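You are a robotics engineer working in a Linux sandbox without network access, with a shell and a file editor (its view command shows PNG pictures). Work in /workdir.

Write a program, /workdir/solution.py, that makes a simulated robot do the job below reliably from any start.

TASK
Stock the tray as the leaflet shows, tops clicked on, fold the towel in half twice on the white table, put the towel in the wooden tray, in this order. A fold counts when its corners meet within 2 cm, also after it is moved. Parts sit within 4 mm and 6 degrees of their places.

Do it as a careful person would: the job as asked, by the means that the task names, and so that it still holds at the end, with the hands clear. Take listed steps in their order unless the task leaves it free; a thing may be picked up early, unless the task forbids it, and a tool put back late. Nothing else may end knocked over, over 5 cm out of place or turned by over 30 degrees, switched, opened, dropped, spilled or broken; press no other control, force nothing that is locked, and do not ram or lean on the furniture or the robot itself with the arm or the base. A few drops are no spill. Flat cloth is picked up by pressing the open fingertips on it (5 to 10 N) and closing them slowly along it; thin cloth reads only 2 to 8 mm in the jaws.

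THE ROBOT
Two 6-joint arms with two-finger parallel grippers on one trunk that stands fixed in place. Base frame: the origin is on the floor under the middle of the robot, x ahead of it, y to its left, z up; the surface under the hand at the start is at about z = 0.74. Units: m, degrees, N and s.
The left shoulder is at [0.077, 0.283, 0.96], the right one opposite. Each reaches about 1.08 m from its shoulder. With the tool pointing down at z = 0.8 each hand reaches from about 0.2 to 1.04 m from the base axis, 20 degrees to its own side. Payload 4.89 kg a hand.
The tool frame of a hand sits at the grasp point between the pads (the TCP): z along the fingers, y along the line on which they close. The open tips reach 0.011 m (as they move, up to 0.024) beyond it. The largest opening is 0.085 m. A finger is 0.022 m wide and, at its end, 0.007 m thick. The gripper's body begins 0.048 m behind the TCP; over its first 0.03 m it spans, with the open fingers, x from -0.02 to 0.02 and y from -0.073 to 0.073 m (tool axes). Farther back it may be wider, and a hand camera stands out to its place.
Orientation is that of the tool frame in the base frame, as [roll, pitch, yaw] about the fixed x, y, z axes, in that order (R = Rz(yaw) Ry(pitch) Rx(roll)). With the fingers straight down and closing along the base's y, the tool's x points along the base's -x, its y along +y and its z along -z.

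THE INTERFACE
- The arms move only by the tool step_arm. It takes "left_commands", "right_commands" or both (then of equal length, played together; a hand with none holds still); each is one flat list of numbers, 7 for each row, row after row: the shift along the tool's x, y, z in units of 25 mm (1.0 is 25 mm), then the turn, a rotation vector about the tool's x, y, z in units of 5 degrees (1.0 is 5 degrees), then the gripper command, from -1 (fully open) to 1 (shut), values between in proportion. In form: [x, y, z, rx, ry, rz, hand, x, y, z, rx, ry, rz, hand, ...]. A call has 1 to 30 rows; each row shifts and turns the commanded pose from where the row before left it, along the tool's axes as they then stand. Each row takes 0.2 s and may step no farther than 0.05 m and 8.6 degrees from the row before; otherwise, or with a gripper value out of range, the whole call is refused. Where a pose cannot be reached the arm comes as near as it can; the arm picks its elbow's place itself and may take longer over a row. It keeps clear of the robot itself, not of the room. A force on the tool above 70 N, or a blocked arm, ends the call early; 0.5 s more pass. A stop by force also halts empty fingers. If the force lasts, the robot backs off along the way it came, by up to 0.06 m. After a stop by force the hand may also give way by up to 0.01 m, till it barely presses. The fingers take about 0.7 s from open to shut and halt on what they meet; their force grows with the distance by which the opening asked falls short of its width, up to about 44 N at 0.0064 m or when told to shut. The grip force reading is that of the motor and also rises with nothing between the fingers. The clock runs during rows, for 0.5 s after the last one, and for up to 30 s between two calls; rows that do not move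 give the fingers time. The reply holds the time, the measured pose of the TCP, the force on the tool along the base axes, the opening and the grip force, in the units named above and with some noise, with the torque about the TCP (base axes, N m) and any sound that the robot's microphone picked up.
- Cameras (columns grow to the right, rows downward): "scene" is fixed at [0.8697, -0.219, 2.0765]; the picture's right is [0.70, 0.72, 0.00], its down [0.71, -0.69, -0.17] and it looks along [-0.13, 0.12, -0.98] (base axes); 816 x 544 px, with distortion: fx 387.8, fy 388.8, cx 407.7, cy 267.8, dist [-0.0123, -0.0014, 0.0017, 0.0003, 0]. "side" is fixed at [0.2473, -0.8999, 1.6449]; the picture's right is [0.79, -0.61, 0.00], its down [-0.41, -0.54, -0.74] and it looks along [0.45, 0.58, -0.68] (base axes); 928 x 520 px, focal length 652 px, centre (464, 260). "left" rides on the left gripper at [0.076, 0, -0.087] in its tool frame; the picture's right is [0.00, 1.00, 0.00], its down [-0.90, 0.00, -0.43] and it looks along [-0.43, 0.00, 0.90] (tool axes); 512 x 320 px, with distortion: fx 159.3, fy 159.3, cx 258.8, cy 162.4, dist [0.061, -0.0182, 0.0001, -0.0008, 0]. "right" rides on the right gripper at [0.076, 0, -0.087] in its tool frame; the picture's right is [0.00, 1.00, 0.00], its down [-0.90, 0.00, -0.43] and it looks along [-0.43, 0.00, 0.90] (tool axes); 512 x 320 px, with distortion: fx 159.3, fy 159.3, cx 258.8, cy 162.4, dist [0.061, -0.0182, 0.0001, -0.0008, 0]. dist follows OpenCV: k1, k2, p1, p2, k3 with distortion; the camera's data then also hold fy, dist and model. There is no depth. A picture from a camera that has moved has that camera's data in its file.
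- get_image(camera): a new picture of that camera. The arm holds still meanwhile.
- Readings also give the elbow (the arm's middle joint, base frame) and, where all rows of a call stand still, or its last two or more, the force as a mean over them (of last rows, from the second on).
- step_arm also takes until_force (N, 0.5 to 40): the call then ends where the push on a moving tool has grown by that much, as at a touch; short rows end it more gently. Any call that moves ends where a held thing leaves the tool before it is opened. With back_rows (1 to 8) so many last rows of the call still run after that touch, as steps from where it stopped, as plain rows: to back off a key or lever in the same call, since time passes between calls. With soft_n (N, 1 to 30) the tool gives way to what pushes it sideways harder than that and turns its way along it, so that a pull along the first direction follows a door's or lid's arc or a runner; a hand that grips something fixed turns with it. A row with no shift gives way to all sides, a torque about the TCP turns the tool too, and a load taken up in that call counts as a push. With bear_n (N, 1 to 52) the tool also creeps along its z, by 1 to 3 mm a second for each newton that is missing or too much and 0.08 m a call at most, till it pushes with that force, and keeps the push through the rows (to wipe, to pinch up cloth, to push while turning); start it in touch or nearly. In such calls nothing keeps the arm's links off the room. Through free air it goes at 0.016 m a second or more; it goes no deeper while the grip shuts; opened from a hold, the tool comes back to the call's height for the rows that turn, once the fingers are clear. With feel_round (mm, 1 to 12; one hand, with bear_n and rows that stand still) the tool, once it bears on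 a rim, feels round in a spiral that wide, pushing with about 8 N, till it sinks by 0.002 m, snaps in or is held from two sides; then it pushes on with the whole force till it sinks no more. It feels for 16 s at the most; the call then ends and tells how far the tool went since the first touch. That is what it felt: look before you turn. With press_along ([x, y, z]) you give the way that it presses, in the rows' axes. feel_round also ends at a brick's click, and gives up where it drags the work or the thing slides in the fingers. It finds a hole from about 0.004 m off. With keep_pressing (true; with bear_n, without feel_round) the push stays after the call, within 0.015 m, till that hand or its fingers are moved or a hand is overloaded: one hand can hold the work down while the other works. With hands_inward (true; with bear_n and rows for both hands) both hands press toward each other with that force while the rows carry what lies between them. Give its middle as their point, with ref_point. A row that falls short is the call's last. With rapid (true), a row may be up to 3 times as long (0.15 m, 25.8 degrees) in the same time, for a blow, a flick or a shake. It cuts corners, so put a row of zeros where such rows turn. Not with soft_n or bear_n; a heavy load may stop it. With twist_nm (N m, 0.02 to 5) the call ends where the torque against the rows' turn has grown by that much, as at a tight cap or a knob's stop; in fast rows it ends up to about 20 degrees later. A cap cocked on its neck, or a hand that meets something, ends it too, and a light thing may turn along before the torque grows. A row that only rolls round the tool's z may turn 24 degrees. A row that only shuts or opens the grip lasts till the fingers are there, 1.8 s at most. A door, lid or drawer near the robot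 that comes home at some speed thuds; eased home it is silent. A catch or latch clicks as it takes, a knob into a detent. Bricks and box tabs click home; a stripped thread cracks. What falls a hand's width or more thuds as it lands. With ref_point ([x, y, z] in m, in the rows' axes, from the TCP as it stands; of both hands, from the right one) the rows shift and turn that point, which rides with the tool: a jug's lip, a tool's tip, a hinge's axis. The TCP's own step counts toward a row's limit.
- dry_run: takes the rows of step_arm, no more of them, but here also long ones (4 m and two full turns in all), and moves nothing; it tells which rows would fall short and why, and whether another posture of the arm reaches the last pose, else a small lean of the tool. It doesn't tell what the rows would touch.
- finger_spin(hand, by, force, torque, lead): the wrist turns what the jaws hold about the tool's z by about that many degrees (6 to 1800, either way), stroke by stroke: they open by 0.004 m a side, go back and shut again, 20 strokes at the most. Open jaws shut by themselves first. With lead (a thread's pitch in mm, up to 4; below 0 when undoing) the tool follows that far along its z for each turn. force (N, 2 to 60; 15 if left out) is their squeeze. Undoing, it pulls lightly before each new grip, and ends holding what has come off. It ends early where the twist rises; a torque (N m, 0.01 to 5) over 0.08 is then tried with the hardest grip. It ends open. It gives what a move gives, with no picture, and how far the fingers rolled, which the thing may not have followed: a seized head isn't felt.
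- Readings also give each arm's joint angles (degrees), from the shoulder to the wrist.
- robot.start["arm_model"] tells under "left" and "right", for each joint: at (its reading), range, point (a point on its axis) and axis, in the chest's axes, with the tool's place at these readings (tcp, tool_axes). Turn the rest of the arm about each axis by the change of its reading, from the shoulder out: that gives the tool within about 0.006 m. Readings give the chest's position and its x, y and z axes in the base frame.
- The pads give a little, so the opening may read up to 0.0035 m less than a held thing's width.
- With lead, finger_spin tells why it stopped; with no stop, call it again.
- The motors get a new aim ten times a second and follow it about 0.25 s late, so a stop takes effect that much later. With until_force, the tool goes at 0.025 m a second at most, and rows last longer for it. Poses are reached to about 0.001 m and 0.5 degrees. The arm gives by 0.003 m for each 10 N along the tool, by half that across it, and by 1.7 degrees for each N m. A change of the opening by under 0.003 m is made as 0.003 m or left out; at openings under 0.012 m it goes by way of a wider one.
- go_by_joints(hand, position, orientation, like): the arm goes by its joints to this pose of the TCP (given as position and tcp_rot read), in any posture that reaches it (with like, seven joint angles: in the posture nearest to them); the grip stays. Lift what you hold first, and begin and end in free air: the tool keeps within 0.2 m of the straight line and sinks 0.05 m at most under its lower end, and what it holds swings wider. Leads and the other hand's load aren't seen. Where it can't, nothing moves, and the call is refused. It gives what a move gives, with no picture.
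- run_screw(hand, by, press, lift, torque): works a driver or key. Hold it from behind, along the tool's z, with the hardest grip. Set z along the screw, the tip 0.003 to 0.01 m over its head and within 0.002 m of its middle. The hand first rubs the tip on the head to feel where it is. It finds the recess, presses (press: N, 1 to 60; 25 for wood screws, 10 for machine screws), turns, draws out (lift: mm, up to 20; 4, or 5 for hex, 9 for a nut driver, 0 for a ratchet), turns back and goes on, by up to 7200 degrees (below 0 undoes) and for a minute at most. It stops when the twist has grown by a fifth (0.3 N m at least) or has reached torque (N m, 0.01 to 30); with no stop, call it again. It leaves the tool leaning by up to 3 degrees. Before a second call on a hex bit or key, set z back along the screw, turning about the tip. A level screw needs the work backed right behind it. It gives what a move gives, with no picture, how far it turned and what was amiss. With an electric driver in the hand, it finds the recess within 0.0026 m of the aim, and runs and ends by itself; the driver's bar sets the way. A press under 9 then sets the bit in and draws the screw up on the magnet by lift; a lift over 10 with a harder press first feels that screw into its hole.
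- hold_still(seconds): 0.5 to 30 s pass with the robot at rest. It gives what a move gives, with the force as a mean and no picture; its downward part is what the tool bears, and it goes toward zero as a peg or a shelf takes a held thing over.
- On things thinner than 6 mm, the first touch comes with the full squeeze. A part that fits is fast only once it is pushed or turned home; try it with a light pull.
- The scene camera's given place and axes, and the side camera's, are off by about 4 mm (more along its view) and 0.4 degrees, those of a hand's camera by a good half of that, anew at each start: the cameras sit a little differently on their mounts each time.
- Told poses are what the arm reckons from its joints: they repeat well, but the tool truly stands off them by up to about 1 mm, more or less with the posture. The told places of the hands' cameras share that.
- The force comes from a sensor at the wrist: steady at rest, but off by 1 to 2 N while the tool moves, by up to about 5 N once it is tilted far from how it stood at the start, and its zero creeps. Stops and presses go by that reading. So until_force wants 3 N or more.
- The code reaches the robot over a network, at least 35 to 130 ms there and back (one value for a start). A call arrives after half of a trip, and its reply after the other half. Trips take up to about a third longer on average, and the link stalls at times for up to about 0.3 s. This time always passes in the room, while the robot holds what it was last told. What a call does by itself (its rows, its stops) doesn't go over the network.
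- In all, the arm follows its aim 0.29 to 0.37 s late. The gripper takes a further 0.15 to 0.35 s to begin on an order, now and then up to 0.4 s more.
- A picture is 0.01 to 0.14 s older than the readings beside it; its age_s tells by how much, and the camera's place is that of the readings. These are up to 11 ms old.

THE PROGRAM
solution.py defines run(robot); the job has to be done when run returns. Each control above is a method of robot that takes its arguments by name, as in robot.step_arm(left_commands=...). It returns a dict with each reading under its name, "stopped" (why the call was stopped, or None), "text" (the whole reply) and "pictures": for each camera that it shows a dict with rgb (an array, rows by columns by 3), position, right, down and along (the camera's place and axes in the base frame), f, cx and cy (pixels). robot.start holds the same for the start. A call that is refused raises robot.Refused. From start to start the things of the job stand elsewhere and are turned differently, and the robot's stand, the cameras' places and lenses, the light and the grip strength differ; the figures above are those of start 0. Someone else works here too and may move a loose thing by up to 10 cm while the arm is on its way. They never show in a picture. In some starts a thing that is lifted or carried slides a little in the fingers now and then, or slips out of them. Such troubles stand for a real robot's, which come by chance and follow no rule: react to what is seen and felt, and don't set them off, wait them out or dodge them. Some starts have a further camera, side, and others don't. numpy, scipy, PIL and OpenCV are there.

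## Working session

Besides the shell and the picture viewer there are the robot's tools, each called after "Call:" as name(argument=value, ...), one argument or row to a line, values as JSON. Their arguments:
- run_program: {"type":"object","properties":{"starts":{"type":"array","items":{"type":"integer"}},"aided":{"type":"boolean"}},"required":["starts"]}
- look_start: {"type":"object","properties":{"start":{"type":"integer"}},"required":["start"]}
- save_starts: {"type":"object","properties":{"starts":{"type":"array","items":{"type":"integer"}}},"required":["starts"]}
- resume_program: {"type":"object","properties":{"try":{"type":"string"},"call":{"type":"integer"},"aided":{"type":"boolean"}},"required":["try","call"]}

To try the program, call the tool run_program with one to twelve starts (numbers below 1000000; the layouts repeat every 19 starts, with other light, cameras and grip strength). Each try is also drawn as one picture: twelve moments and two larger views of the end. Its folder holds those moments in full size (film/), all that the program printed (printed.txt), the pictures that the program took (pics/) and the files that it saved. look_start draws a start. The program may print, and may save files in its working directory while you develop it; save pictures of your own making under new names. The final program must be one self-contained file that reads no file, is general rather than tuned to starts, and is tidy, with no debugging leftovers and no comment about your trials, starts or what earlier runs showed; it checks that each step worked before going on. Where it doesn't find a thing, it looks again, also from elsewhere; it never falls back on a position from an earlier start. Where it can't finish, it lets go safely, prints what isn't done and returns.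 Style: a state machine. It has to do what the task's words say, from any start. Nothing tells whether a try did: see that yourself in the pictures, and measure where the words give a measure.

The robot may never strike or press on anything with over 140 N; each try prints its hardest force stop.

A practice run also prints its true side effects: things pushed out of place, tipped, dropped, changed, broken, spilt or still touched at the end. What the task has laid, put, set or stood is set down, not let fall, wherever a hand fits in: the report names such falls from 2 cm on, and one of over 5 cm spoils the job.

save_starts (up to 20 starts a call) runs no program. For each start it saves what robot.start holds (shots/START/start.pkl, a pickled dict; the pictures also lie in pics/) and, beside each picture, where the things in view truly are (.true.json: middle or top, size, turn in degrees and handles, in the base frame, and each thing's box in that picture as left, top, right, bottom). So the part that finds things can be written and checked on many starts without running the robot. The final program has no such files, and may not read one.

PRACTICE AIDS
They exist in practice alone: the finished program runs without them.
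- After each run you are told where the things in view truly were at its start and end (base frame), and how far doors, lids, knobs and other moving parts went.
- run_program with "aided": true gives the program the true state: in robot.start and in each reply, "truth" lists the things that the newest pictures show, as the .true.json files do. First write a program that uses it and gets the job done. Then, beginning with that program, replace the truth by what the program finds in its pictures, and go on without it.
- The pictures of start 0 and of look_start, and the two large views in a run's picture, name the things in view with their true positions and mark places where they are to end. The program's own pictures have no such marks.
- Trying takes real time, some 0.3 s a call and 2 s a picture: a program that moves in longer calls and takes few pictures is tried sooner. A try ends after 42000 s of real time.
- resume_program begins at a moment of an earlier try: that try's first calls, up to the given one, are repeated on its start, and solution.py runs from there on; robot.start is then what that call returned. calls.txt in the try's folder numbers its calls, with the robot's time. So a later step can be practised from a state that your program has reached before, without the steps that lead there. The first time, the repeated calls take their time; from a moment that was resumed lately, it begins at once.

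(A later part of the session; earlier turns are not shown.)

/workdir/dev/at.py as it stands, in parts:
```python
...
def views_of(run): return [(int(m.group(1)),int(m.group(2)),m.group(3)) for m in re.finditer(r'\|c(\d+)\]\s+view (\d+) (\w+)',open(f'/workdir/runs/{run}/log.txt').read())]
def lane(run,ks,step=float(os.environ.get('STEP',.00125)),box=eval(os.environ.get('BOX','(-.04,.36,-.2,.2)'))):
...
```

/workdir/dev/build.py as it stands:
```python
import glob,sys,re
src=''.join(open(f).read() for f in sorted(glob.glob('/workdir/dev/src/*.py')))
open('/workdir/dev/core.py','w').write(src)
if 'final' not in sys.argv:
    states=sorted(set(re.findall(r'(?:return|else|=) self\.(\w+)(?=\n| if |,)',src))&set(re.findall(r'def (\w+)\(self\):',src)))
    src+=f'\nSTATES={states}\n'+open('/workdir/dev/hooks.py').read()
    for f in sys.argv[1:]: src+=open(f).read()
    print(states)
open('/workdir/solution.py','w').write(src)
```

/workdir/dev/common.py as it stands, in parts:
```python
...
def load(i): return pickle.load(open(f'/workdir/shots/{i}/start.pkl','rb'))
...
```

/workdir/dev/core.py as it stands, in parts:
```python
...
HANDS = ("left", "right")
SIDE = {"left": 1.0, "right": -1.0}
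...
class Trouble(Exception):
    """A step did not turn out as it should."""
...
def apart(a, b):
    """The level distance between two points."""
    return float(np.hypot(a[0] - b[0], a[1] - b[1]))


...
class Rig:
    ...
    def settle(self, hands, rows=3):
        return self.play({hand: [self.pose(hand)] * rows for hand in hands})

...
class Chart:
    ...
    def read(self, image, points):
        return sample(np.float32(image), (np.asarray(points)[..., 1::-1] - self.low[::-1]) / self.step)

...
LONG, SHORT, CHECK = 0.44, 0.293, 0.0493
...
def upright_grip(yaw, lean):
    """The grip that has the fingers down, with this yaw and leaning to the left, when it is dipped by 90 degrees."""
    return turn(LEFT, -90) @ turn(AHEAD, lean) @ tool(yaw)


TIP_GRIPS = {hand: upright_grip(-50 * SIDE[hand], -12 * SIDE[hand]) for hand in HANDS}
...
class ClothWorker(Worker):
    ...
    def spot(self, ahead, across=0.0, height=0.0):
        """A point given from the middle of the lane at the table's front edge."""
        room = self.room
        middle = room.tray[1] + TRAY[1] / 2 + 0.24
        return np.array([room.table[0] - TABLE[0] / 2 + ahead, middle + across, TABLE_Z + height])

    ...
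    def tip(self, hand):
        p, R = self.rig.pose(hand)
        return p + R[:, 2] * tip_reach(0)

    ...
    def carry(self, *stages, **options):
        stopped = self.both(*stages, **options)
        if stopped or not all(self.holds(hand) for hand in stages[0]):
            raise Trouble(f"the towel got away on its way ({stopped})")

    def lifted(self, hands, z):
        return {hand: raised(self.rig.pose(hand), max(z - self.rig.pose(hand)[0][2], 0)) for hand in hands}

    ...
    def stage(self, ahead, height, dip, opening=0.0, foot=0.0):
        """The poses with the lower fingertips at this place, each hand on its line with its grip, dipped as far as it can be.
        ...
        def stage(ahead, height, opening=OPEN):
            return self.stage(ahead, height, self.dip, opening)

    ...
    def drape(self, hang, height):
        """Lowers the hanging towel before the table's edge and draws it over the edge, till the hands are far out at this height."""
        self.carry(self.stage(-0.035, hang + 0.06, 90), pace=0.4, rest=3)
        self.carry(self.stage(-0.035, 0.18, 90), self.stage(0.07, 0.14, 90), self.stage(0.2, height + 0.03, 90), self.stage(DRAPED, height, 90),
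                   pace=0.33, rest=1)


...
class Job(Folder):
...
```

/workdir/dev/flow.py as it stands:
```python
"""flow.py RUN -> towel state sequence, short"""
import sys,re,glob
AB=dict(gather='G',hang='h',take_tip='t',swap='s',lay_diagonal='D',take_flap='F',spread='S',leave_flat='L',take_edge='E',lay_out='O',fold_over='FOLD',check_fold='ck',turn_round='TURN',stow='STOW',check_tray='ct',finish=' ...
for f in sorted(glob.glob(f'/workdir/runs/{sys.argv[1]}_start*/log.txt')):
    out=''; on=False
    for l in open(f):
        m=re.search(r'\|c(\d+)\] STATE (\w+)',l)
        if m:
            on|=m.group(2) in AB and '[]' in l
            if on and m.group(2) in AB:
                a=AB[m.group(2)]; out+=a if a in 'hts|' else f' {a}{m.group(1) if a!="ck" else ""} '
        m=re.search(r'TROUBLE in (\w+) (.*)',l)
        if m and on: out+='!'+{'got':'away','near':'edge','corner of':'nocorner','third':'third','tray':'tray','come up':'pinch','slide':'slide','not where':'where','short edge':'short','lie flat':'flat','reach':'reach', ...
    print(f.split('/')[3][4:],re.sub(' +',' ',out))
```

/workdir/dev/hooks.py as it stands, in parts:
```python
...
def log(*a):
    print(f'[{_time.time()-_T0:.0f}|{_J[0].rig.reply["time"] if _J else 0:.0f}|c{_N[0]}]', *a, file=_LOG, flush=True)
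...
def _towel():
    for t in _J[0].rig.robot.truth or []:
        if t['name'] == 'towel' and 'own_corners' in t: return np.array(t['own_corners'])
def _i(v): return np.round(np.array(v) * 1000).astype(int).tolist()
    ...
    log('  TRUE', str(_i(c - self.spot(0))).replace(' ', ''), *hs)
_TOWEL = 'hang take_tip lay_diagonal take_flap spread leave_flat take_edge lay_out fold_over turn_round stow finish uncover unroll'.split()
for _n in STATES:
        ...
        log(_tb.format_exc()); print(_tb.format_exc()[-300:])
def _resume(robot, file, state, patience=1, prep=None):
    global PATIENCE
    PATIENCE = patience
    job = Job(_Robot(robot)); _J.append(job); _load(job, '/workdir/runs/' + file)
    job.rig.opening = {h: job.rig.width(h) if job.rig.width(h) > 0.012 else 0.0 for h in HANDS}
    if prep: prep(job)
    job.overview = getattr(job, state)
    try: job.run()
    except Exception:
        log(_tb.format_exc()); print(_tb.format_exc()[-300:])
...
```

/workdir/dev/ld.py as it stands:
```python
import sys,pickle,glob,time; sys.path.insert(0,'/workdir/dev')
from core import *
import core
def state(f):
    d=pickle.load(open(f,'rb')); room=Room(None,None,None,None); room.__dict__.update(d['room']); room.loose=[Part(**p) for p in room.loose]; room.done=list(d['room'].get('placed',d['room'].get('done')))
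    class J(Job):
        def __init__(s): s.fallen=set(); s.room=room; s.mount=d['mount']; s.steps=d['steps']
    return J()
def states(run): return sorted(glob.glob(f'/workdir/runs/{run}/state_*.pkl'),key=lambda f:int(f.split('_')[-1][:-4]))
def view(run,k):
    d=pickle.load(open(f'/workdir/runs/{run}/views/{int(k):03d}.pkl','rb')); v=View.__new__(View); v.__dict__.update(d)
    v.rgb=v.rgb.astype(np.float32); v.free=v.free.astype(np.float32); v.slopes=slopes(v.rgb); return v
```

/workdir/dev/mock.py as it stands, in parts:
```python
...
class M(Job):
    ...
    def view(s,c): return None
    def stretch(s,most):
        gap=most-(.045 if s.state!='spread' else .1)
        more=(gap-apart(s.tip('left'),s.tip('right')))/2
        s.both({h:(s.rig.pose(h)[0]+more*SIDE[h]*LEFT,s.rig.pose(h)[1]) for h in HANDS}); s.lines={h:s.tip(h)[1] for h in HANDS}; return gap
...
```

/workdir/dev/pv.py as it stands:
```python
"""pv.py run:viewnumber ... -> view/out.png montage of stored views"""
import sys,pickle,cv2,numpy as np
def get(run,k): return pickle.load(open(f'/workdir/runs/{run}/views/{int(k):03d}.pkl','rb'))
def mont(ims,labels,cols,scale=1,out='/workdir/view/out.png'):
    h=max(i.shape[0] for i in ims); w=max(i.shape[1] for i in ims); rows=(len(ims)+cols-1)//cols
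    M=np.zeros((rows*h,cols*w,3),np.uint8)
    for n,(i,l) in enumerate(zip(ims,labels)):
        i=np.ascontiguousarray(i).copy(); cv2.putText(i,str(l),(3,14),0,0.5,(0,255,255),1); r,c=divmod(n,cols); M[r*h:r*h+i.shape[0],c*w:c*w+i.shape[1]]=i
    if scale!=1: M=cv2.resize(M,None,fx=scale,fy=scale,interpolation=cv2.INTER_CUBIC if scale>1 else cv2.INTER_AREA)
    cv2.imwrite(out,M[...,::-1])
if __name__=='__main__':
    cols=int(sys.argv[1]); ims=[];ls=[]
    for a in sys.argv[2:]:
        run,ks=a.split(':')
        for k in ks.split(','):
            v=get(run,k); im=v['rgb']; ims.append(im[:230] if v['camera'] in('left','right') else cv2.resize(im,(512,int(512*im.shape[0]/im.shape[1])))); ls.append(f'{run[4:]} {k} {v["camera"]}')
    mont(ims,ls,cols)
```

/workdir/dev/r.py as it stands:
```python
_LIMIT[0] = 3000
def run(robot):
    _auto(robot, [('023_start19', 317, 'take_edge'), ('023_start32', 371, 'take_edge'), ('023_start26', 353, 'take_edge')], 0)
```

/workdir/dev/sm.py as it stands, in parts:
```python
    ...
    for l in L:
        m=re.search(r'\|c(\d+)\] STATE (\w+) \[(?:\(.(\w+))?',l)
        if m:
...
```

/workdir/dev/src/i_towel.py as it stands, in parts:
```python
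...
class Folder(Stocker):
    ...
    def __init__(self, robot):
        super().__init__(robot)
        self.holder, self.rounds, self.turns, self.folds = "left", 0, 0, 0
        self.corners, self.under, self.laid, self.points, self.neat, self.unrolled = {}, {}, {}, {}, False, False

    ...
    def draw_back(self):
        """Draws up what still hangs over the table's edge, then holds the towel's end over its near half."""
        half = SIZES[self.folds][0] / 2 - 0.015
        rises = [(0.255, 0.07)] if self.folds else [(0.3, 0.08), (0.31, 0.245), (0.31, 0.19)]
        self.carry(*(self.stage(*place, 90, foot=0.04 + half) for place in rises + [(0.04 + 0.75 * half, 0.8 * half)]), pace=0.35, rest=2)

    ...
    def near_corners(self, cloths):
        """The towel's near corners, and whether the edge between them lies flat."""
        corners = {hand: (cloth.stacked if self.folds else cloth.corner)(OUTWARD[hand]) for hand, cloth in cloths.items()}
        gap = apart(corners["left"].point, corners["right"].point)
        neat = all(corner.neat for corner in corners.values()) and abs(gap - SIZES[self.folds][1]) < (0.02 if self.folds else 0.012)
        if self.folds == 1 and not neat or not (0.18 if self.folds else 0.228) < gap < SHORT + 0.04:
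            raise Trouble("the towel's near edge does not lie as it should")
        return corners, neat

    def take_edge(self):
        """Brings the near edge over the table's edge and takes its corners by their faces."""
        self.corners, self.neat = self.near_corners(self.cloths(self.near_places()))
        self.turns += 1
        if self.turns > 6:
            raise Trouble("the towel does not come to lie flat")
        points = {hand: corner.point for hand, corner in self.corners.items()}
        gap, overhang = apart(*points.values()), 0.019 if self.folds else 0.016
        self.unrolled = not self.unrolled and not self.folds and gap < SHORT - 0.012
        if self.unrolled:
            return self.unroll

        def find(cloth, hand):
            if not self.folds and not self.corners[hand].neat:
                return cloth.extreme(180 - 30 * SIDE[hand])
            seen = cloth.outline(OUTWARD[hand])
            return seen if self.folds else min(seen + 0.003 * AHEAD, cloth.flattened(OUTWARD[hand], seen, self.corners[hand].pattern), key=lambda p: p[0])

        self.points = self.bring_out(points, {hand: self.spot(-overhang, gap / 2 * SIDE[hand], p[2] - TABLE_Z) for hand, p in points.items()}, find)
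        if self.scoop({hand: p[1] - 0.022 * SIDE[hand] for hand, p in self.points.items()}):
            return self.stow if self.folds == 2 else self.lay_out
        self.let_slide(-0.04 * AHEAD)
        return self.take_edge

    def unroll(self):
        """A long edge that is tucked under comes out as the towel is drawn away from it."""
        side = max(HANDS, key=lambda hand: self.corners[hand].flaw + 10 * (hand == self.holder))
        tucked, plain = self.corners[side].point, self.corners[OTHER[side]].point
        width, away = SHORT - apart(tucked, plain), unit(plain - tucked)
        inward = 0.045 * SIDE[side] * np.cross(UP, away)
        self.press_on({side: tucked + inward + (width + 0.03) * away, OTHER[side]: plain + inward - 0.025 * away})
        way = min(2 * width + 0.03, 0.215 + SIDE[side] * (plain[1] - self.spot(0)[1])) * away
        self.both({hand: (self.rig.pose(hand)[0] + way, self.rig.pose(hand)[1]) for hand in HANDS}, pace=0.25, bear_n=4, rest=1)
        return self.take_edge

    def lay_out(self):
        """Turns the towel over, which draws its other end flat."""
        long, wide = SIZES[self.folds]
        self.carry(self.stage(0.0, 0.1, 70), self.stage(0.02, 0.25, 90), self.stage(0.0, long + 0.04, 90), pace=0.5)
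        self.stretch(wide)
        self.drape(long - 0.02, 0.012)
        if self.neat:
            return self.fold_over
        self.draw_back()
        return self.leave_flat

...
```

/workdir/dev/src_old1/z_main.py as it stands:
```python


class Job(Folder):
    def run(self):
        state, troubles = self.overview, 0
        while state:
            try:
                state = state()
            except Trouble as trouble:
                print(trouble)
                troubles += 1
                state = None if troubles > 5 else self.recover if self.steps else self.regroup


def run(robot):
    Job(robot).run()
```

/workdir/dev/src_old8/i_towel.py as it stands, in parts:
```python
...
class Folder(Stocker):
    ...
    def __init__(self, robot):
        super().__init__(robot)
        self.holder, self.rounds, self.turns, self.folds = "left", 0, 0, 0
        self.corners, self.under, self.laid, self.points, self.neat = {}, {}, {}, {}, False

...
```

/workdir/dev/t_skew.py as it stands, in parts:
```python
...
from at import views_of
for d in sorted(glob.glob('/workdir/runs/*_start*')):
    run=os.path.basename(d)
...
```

Call:
resume_program(
  try="023_start19",
  call=317,
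  aided=true,
)

```text
start 19: the program ran to its end; ended at 897 s after 124 calls; force stops 0; side effects: class towel is still touched; picture: runs/024_start19/film.png
truly, at the start (base frame, m): oil cruet middle [0.553, 0.446, 0.791], turned 141.0 degrees; vinegar cruet middle [0.773, 0.436, 0.791], turned -87.0 degrees; salt shaker middle [0.511, 0.214, 0.77], turned -170.0 degrees; pepper shaker middle [0.479, 0.445, 0.77], turned 21.0 degrees; pourer middle [0.645, 0.357, 0.75], turned 96.0 degrees; pourer middle [0.764, 0.329, 0.75], turned 135.0 degrees; shaker top middle [0.839, 0.214, 0.748], turned 27.0 degrees; shaker top middle [0.73, 0.23, 0.748], turned 170.0 degrees; towel middle [0.537, 0.044, 0.761], its own corners [[0.499, -0.074, 0.744], [0.581, -0.073, 0.741], [0.578, 0.137, 0.741], [0.432, 0.096, 0.742]], 25% lying open; white table top [0.734, -0.07, 0.74], turned -90.0 degrees; wooden tray top [0.535, -0.365, 0.746], turned -90.0 degrees; pourer holder middle [0.484, 0.345, 0.75], turned -90.0 degrees; wooden tray middle [0.569, -0.365, 0.753], turned -90.0 degrees; leaflet middle [0.891, -0.38, 0.873], turned -83.0 degrees
truly, at the end (base frame, m): oil cruet middle [0.67, -0.265, 0.797], turned 156.0 degrees; vinegar cruet middle [0.671, -0.332, 0.797], turned -71.0 degrees; salt shaker middle [0.672, -0.398, 0.776], turned -171.0 degrees; pepper shaker middle [0.671, -0.464, 0.776], turned 37.0 degrees; pourer middle [0.671, -0.332, 0.862], turned -175.0 degrees; pourer middle [0.67, -0.265, 0.862], turned -172.0 degrees; shaker top middle [0.672, -0.398, 0.807], turned 42.0 degrees; shaker top middle [0.671, -0.464, 0.807], turned -173.0 degrees; towel middle [0.414, 0.001, 0.685], its own corners [[0.503,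 -0.082, 0.863], [0.504, 0.138, 0.863], [0.393, 0.138, 0.479], [0.356, -0.074, 0.484]], 28% lying open; white table top [0.734, -0.07, 0.74], turned -90.0 degrees; wooden tray top [0.535, -0.365, 0.746], turned -90.0 degrees; pourer holder middle [0.484, 0.345, 0.75], turned -90.0 degrees; wooden tray middle [0.569, -0.365, 0.753], turned -90.0 degrees
ptions))
                             ~~~~~~~~~~~~~~~~~~~^^^^^^^^^^^^^^^^^^^^^^^
  File "solution.py", line 2098, in g
    if _time.time() - _T0 > _LIMIT[0]: raise TimeoutError('dev time limit')
                                       ^^^^^^^^^^^^^^^^^^^^^^^^^^^^^^^^^^^^
TimeoutError: dev time limit
```

```bash
cd /workdir; sed -i "s/AB=dict(/AB=dict(unroll='U',/" dev/flow.py; python dev/flow.py 024; grep -v "step_arm\|view \|dry_run\|flattened" runs/024_start19/log.txt | cut -c1-150 | head -60; BOX='(-.04,.34,-.23,.27)' STEP=.0019 python dev/at.py 6 top 024_start19:$(grep "STATE take_edge" runs/024_start19/log.txt | sed -E 's/.*\|c([0-9]+)\].*/\1/' | paste -sd,)
```

```text
start19  E0 U4 E9 O27 L35 E39 U43 E48 O73 L81 E85 U89 E94 O119 
[2091|686|c0] STATE take_edge []
[2103|689|c3]   corner 135 [463, 114, 741] (0.039, 0.0305) flaw 0 c1 err [0, -1, 0]
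[2103|689|c3]   corner 225 [481, -130, 741] (0.039, 0.015) flaw 51 c0 err [2, -23, 0]
[2105|689|c4]   TRUE [[95,-125,1],[79,97,1],[301,94,22],[205,-137,44]]
[2105|689|c4] STATE unroll []
[2159|698|c9]   TRUE [[64,-6,1],[72,213,1],[293,186,23],[171,-32,44]]
[2159|698|c9] STATE take_edge []
[2170|700|c12]   corner 135 [457, 234, 741] (0.039, 0.0305) flaw 0 c1 err [0, 0, 0]
[2170|700|c12]   corner 225 [446, -9, 741] (0.039, 0.015) flaw 68 c0 err [-1, -22, 0]
[2245|724|c26]   scoop True [1.5, 2.1]
[2247|724|c27]   TRUE [[2,-101,16],[-1,117,18],[208,106,23],[99,-119,43]] L:c1[18, 0, -14] R:c0[-2, 0, -5]
[2247|724|c27] STATE lay_out []
[2283|731|c30]   stretch 205
[2375|749|c35]   TRUE [[194,-104,168],[195,121,173],[40,134,4],[35,-86,13]] L:c1[18, 0, -15] R:c0[-2, -1, -5]
[2375|749|c35] STATE leave_flat []
[2419|757|c39]   TRUE [[261,-104,9],[267,115,6],[44,121,4],[52,-102,13]]
[2419|757|c39] STATE take_edge []
[2424|761|c42]   corner 135 [431, 138, 741] (0.039, 0.015) flaw 0 c2 err [3, -1, -3]
[2424|761|c42]   corner 225 [442, -109, 741] (0.015, 0.039) flaw 84 c3 err [6, -25, -12]
[2425|761|c43]   TRUE [[261,-104,9],[267,115,6],[44,121,4],[52,-102,13]]
[2425|761|c43] STATE unroll []
[2456|769|c48]   TRUE [[239,-28,9],[263,191,6],[42,216,4],[31,-2,14]]
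[2456|769|c48] STATE take_edge []
[2464|772|c51]   corner 135 [429, 236, 741] (0.039, 0.015) flaw 0 c2 err [2, 1, -3]
[2464|772|c51]   corner 225 [410, -26, 741] (0.015, 0.039) flaw 34 c3 err [-5, -41, -13]
[2566|803|c72]   scoop True [2.1, 2.1]
[2567|803|c73]   TRUE [[198,-91,9],[197,130,6],[-12,129,31],[-3,-83,15]] L:c2[13, 0, -28] R:c3[-33, 3, -4]
[2567|803|c73] STATE lay_out []
[2610|810|c76]   stretch 240
[2701|829|c81]   TRUE [[42,-58,1],[58,162,1],[194,135,189],[199,-88,172]] L:c2[12, 0, -27] R:c3[-34, -5, -3]
[2701|829|c81] STATE leave_flat []
[2729|835|c85]   TRUE [[51,-60,1],[64,161,1],[299,126,2],[261,-91,11]]
[2729|835|c85] STATE take_edge []
[2735|839|c88]   corner 135 [448, 179, 741] (0.039, 0.0305) flaw 0 c1 err [0, 0, 0]
[2735|839|c88]   corner 225 [435, -65, 741] (0.039, 0.015) flaw 55 c0 err [0, -23, 0]
[2736|839|c89]   TRUE [[51,-60,1],[64,161,1],[299,126,2],[261,-91,11]]
[2736|839|c89] STATE unroll []
[2761|847|c94]   TRUE [[39,-2,1],[69,216,1],[300,158,2],[242,-55,11]]
[2761|847|c94] STATE take_edge []
[2770|849|c97]   corner 135 [454, 234, 741] (0.039, 0.0305) flaw 0 c1 err [0, -1, 0]
[2770|849|c97]   corner 225 [419, -6, 741] (0.039, 0.015) flaw 70 c0 err [-2, -22, 0]
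[2909|882|c118]   scoop True [1.5, 2.5]
[2911|882|c119]   TRUE [[-8,-95,29],[-7,113,28],[216,100,2],[187,-119,11]] L:c1[6, 1, -23] R:c0[-10, 0, -20]
[2911|882|c119] STATE lay_out []
[2971|889|c122]   stretch 211
[3022|897|c124] Traceback (most recent call last):
  File "solution.py", line 2205, in _resume
    try: job.run()
         ~~~~~~~^^
  File "solution.py", line 2058, in run
    state = state()
  File "solution.py", line 2190, in g
    _dump(self, f'state_{_N[0]}.pkl'); return f(self)
                                              ~^^^^^^
  File "solution.py", line 2117, in g
    try: r = f(self, *a, **k)
             ~^^^^^^^^^^^^^^^
  File "solution.py", line 2117, in g
    try: r = f(self, *a, **k)
             ~^^^^^^^^^^^^^^^
```

View /workdir/view/out.png

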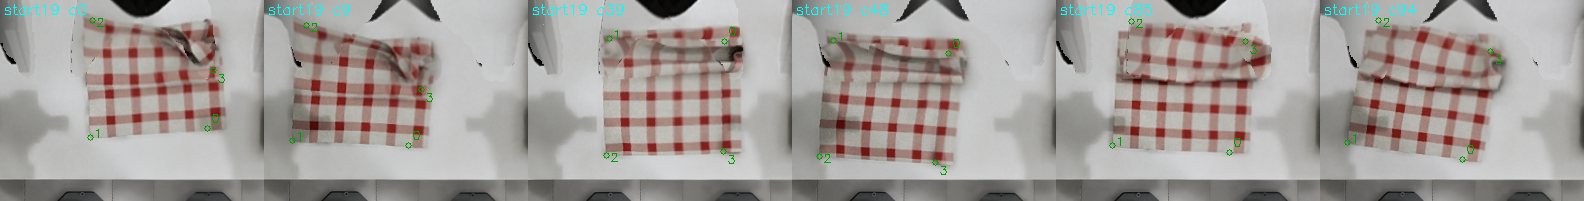

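```bash
cd /workdir && sed -i 's/^def _resume(robot, file, state, patience=1, prep=None):/&\n    global _T0; _T0 = _time.time()/' dev/hooks.py && cat > dev/t_layer.py <<'E'
import sys,re,os; sys.path.insert(0,'/workdir/dev')
from ld import *
from at import views_of,lane
import pv
def cases(prefixes):
  for d in sorted(glob.glob('/workdir/runs/*_start*')):
    run=os.path.basename(d)
    if run[:3] not in prefixes or not os.path.exists(d+'/log.txt'): continue
    L=open(d+'/log.txt').read(); V=views_of(run)
    for m in re.finditer(r'\|c(\d+)\] STATE take_flap',L):
        c=int(m.group(1)); rest=L[m.end():]; st=re.findall(r'\|c(\d+)\] STATE (\w+)',rest)[:2]
        if [s[1] for s in st]!=['spread','leave_flat']: continue
        side=pickle.load(open(f'{d}/state_{st[0][0]}.pkl','rb'))['rest']['holder']
        T=np.array(eval(re.findall(r'TRUE (\S+)',rest[:rest.index('STATE leave_flat')])[-1])); T=T[np.argsort(T[:,2])[:2]]
        yield run,c,side,int(apart(*T)),[k for cc,k,cam in V if cc>c and cam in HANDS][:3]
if __name__=='__main__':
    ims=[];ls=[]
    for run,c,side,gap,ks in cases(sys.argv[1:]):
        ims.append(lane(run,ks[:2],.0016,(0,.26,-.14,.26))); ls.append(f'{run[9:]}:{c} {side} {"FLAT" if gap>280 else "hem"}')
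    pv.mont(ims,ls,6)
E
python dev/t_layer.py 023
```

```text
(no output)
```

View /workdir/view/out.png

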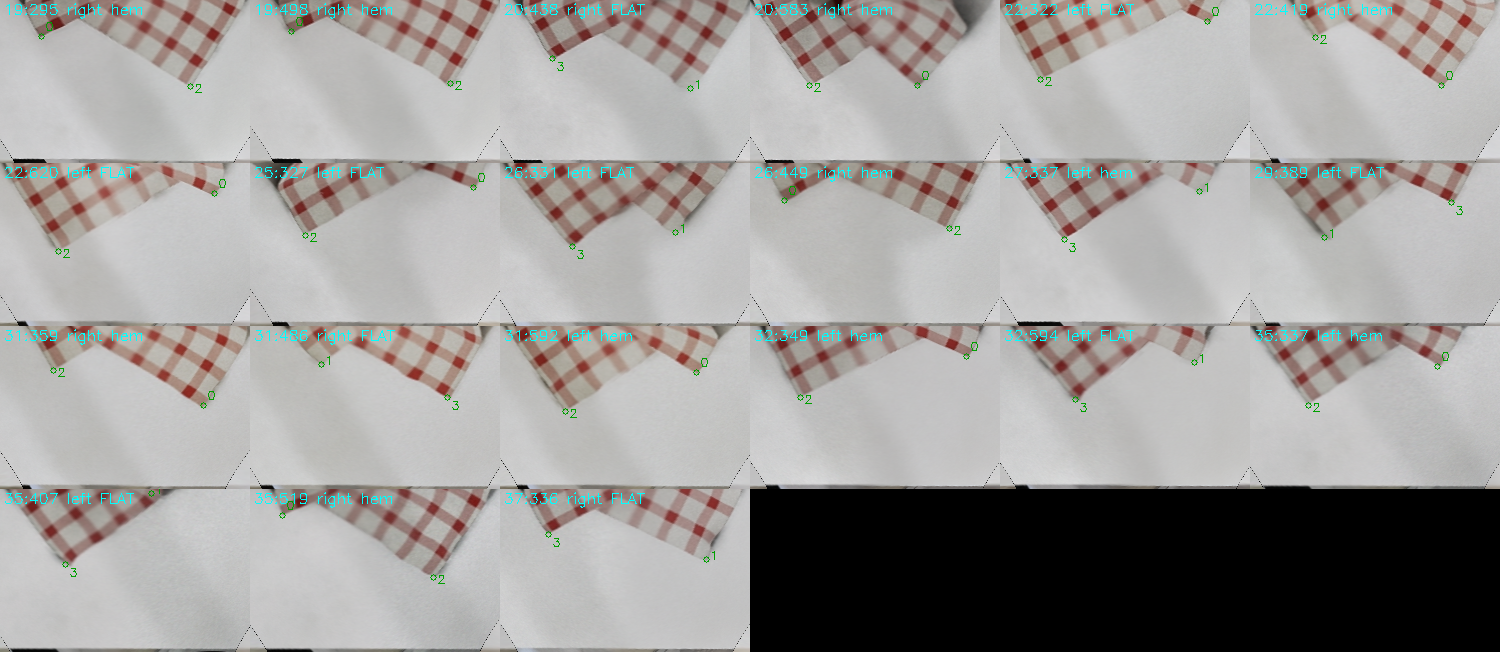

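```bash
cd /workdir && sed -i 's/.0016,(0,.26,-.14,.26))/.0013,(0.17,.36,-.13,.26))/; s/pv.mont(ims,ls,6)/pv.mont(ims,ls,5)/' dev/t_layer.py && python dev/t_layer.py 023
```

```text
(no output)
```

View /workdir/view/out.png

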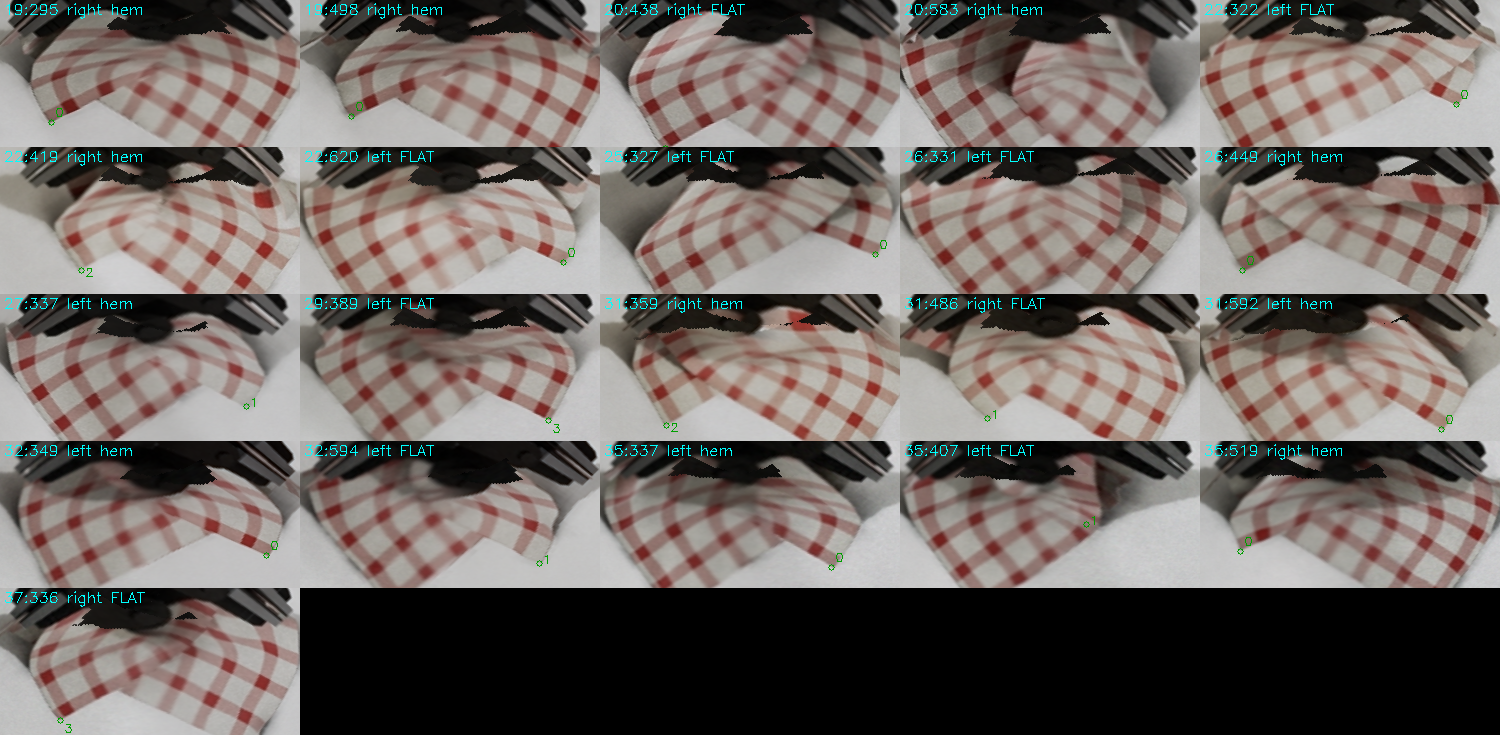

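```bash
cd /workdir && python - <<'E'
import sys; sys.path.insert(0,'dev'); from ed import *
I='i_towel.py'
cut(I,'    def unroll','    def lay_out','')
sub(I,'''        self.unrolled = not self.unrolled and not self.folds and gap < SHORT - 0.012
        if self.unrolled:
            return self.unroll
''','')
sub(I,'''self.points, self.neat, self.unrolled = {}, {}, {}, {}, False, False''','''self.points, self.neat = {}, {}, {}, {}, False''')
sub(I,'if self.turns > 6:','if self.turns > 3:')
sub(I,'(0.18 if self.folds else 0.228)','SIZES[self.folds][1] - 0.04')
E
sed -i "s/ uncover unroll'.split/ uncover'.split/" dev/hooks.py
cat > dev/x_spread.py <<'E'
def _bottom(self, tag):
    for cam in ('side', 'scene'):
        if cam in self.rig.robot.start['pictures'] or cam == 'scene' or _SIDE:
            self.view(cam); c = _towel()
            if c is not None: break
    c = c - self.spot(0); mid = (self.tip('left') + self.tip('right')) / 2 - self.spot(0)
    c = c[np.argsort(c[:, 2])]; b = c[:2][np.argsort(-SIDE[self.holder] * c[:2, 1])] - mid
    log('  HANG', tag, self.holder, 'gap', int(1000 * np.linalg.norm(b[0] - b[1])), 'tipside', _i(b[0] * [1, SIDE[self.holder], 1]), 'flapside', _i(b[1] * [1, SIDE[self.holder], 1]), 'v', self.rig.robot.n)
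    return np.linalg.norm(b[0] - b[1])
_SIDE = True
def _hang(self, yaw, lag, first=False):
    self.lines = {hand: self.spot(0, 0.08 * SIDE[hand] + 0.035 * SIDE[self.holder])[1] for hand in HANDS}
    self.lag = {self.holder: lag}
    self.grips = {**TIP_GRIPS, self.holder: upright_grip(yaw * SIDE[self.holder], -12 * SIDE[self.holder])}
    self.carry(self.lifted(HANDS, 0.92), self.stage(0.1, LONG + 0.09, 90), pace=0.5, rest=1)
    g = self.stretch(SHORT + 0.03); self.rig.settle(HANDS, 4)
    return _bottom(self, f'hang yaw {yaw} lag {lag} span {g:.3f}')
def _lay(self):
    self.drape(LONG + 0.01, 0.03); self.draw_back()
    return _bottom(self, '   laid')
E
cat dev/x_spread.py > dev/r.py; cat >> dev/r.py <<'E'
_LIMIT[0] = 2400
def spread(self):
    _hang(self, -50, .06)
    if _lay(self) > .28: raise Trouble('flat, again')
    for yaw, lag in ((-50, .06), (-50, .03), (-50, 0), (-90, .03), (-130, .03), (-50, .03), (0, .03), (50, .03), (-50, .06)): _hang(self, yaw, lag)
    for yaw, lag in ((-50, .06), (-50, .02), (-120, .04), (50, .04)):
        _hang(self, yaw, lag); _lay(self)
Job.spread = spread
def run(robot):
    _resume(robot, '023_start19/state_317.pkl', 'regroup', 5)
E
python dev/build.py dev/r.py >/dev/null; grep -c side runs/023_start19/log.txt; ls runs/023_start19/pics | head -5
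```

```text
3
000_left.json
000_left.png
000_right.json
000_right.png
000_scene.json
```

```bash
cd /workdir && ls runs/023_start19/pics | grep side | head -3; ls runs/023_start*/pics/000_side.png
```

```text
000_side.json
000_side.png
runs/023_start19/pics/000_side.png
runs/023_start20/pics/000_side.png
runs/023_start22/pics/000_side.png
runs/023_start25/pics/000_side.png
runs/023_start26/pics/000_side.png
runs/023_start27/pics/000_side.png
runs/023_start29/pics/000_side.png
runs/023_start31/pics/000_side.png
runs/023_start32/pics/000_side.png
runs/023_start35/pics/000_side.png
runs/023_start36/pics/000_side.png
runs/023_start37/pics/000_side.png
```

Call:
resume_program(
  try="023_start19",
  call=317,
  aided=true,
)

```text
start 19: the program ran to its end; ended at 1055 s after 162 calls; force stops 0; side effects: class towel is still touched; picture: runs/025_start19/film.png
truly, at the start (base frame, m): oil cruet middle [0.553, 0.446, 0.791], turned 141.0 degrees; vinegar cruet middle [0.773, 0.436, 0.791], turned -87.0 degrees; salt shaker middle [0.511, 0.214, 0.77], turned -170.0 degrees; pepper shaker middle [0.479, 0.445, 0.77], turned 21.0 degrees; pourer middle [0.645, 0.357, 0.75], turned 96.0 degrees; pourer middle [0.764, 0.329, 0.75], turned 135.0 degrees; shaker top middle [0.839, 0.214, 0.748], turned 27.0 degrees; shaker top middle [0.73, 0.23, 0.748], turned 170.0 degrees; towel middle [0.537, 0.044, 0.761], its own corners [[0.499, -0.074, 0.744], [0.581, -0.073, 0.741], [0.578, 0.137, 0.741], [0.432, 0.096, 0.742]], 25% lying open; white table top [0.734, -0.07, 0.74], turned -90.0 degrees; wooden tray top [0.535, -0.365, 0.746], turned -90.0 degrees; pourer holder middle [0.484, 0.345, 0.75], turned -90.0 degrees; wooden tray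 middle [0.569, -0.365, 0.753], turned -90.0 degrees; leaflet middle [0.891, -0.38, 0.873], turned -83.0 degrees
truly, at the end (base frame, m): oil cruet middle [0.67, -0.265, 0.797], turned 156.0 degrees; vinegar cruet middle [0.671, -0.332, 0.797], turned -71.0 degrees; salt shaker middle [0.672, -0.398, 0.776], turned -171.0 degrees; pepper shaker middle [0.671, -0.464, 0.776], turned 37.0 degrees; pourer middle [0.671, -0.332, 0.862], turned -175.0 degrees; pourer middle [0.67, -0.265, 0.862], turned -172.0 degrees; shaker top middle [0.672, -0.398, 0.807], turned 42.0 degrees; shaker top middle [0.671, -0.464, 0.807], turned -173.0 degrees; towel middle [0.505, 0.073, 1.059], its own corners [[0.468, -0.137, 1.159], [0.503, -0.013, 0.909], [0.466, 0.293, 1.155], [0.498, 0.144, 0.918]], 25% lying open; white table top [0.734, -0.07, 0.74], turned -90.0 degrees; wooden tray top [0.535, -0.365, 0.746], turned -90.0 degrees; pourer holder middle [0.484, 0.345, 0.75], turned -90.0 degrees
flat, again
flat, again
flat, again
ptions))
                             ~~~~~~~~~~~~~~~~~~~^^^^^^^^^^^^^^^^^^^^^^^
  File "solution.py", line 2084, in g
    if _time.time() - _T0 > _LIMIT[0]: raise TimeoutError('dev time limit')
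                                       ^^^^^^^^^^^^^^^^^^^^^^^^^^^^^^^^^^^^
TimeoutError: dev time limit
```

```bash
cd /workdir; grep "HANG\|TROUBLE\|Error" runs/025_start19/log.txt | cut -c1-170
```

```text
[916|822|c59]   HANG hang yaw -50 lag 0.06 span 0.233 left gap 288 tipside [-10, 116, -378] flapside [-1, -172, -374] v 21
[1037|842|c64]   HANG    laid left gap 292 tipside [-135, 146, -135] flapside [-174, -144, -135] v 22
[1485|912|c100]   HANG hang yaw -50 lag 0.06 span 0.206 left gap 288 tipside [3, 99, -383] flapside [-27, -188, -369] v 34
[1629|932|c105]   HANG    laid left gap 295 tipside [-135, 122, -135] flapside [-145, -173, -135] v 35
[2111|1007|c141]   HANG hang yaw -50 lag 0.06 span 0.213 left gap 283 tipside [4, 97, -383] flapside [-45, -182, -370] v 47
[2244|1027|c146]   HANG    laid left gap 295 tipside [-144, 117, -134] flapside [-139, -178, -134] v 48
    if _time.time() - _T0 > _LIMIT[0]: raise TimeoutError('dev time limit')
TimeoutError: dev time limit
```

```bash
cd /workdir && ls dev dev/src && wc -l dev/src/*.py && cat dev/r.py && cat dev/src/z_main.py && ls runs | tail -20
```

```text
dev:
__pycache__
at.py
build.py
common.py
core.py
crop.py
cv.py
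cx.py
ed.py
exp.py
find.py
fits.py
fl.py
flow.py
hb.py
hooks.py
ld.py
le.py
lib.py
lo.py
m2.py
mock.py
mock2.py
mock3.py
mont.py
mounts.pkl
moves.py
parts.py
pv.py
r.py
rd.py
rng.sh
see.py
sm.py
src
src_old1
src_old2
src_old3
src_old4
src_old5
src_old6
src_old7
src_old8
t_cal.py
t_chk.py
t_col.py
t_corner.py
t_face.py
t_flat.py
t_grip.py
t_hang.py
t_holes.py
t_l.py
t_layer.py
t_leaf.py
t_ls.py
t_near.py
t_neat.py
t_prof.py
t_scene.py
t_skew.py
t_still.py
t_stow.py
t_sv.py
t_tip.py
t_way.py
tl.sh
top.py
tr.py
v.py
world.py
x_base.py
x_lib.py
x_spread.py
x_t1.py
x_t2.py

dev/src:
a_geometry.py
b_vision.py
c_parts.py
d_room.py
e_worker.py
f_cloth.py
g_clothworker.py
h_stock.py
i_towel.py
z_main.py
   262 dev/src/a_geometry.py
   281 dev/src/b_vision.py
   216 dev/src/c_parts.py
   211 dev/src/d_room.py
   138 dev/src/e_worker.py
   140 dev/src/f_cloth.py
   197 dev/src/g_clothworker.py
   311 dev/src/h_stock.py
   272 dev/src/i_towel.py
    40 dev/src/z_main.py
  2068 total
def _bottom(self, tag):
    for cam in ('side', 'scene'):
        if cam in self.rig.robot.start['pictures'] or cam == 'scene' or _SIDE:
            self.view(cam); c = _towel()
            if c is not None: break
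    c = c - self.spot(0); mid = (self.tip('left') + self.tip('right')) / 2 - self.spot(0)
    c = c[np.argsort(c[:, 2])]; b = c[:2][np.argsort(-SIDE[self.holder] * c[:2, 1])] - mid
    log('  HANG', tag, self.holder, 'gap', int(1000 * np.linalg.norm(b[0] - b[1])), 'tipside', _i(b[0] * [1, SIDE[self.holder], 1]), 'flapside', _i(b[1] * [1, SIDE[self.holder], 1]), 'v', self.rig.robot.n)
    return np.linalg.norm(b[0] - b[1])
_SIDE = True
def _hang(self, yaw, lag, first=False):
    self.lines = {hand: self.spot(0, 0.08 * SIDE[hand] + 0.035 * SIDE[self.holder])[1] for hand in HANDS}
    self.lag = {self.holder: lag}
    self.grips = {**TIP_GRIPS, self.holder: upright_grip(yaw * SIDE[self.holder], -12 * SIDE[self.holder])}
    self.carry(self.lifted(HANDS, 0.92), self.stage(0.1, LONG + 0.09, 90), pace=0.5, rest=1)
    g = self.stretch(SHORT + 0.03); self.rig.settle(HANDS, 4)
    return _bottom(self, f'hang yaw {yaw} lag {lag} span {g:.3f}')
def _lay(self):
    self.drape(LONG + 0.01, 0.03); self.draw_back()
    return _bottom(self, '   laid')
_LIMIT[0] = 2400
def spread(self):
    _hang(self, -50, .06)
    if _lay(self) > .28: raise Trouble('flat, again')
    for yaw, lag in ((-50, .06), (-50, .03), (-50, 0), (-90, .03), (-130, .03), (-50, .03), (0, .03), (50, .03), (-50, .06)): _hang(self, yaw, lag)
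    for yaw, lag in ((-50, .06), (-50, .02), (-120, .04), (50, .04)):
        _hang(self, yaw, lag); _lay(self)
Job.spread = spread
def run(robot):
    _resume(robot, '023_start19/state_317.pkl', 'regroup', 5)


# ---------------------------------------------------------------- the whole job

PATIENCE = 14       # troubles borne in the stocking, and as many again with the towel


class Job(Folder):
    def run(self):
        state, troubles, rounds = self.overview, Counter(), Counter()
        while state:
            try:
                rounds[state.__name__] += 1
                if rounds[state.__name__] > {"uncover": 4, "make_room": 8}.get(state.__name__, 80):
                    raise Trouble(f"{state.__name__} does not help")
                state = state()
            except (Trouble, self.rig.robot.Refused) as trouble:
                print(trouble)
                troubles[bool(self.steps)] += 1
                if troubles[bool(self.steps)] > PATIENCE:
                    return self.give_up()
                state = self.regroup if not self.steps else self.overview if state in (self.overview, self.calibrate) else self.recover

    def give_up(self):
        """Lets go safely and tells what is not done."""
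        undone = [f"the {name} for well {well + 1}" for name, well in self.steps] + ["a fold of the towel"] * (2 - self.folds)
        print("Not done: " + ", ".join(undone + ["the towel in the tray"]))
        for hand in HANDS if self.room else ():
            try:
                if self.has(hand):
                    self.set_down(hand)
                elif self.holds(hand):
                    self.lay_heap(hand, self.spot(0.2))
                self.travel(OPEN, **{hand: PARKED[hand]})
            except (Trouble, self.rig.robot.Refused) as trouble:
                print(trouble)


def run(robot):
    Job(robot).run()
017_start9
018_start11
019_start0
020_start0
021_start11
022_start11
023_start19
023_start20
023_start22
023_start25
023_start26
023_start27
023_start29
023_start31
023_start32
023_start35
023_start36
023_start37
024_start19
025_start19
```

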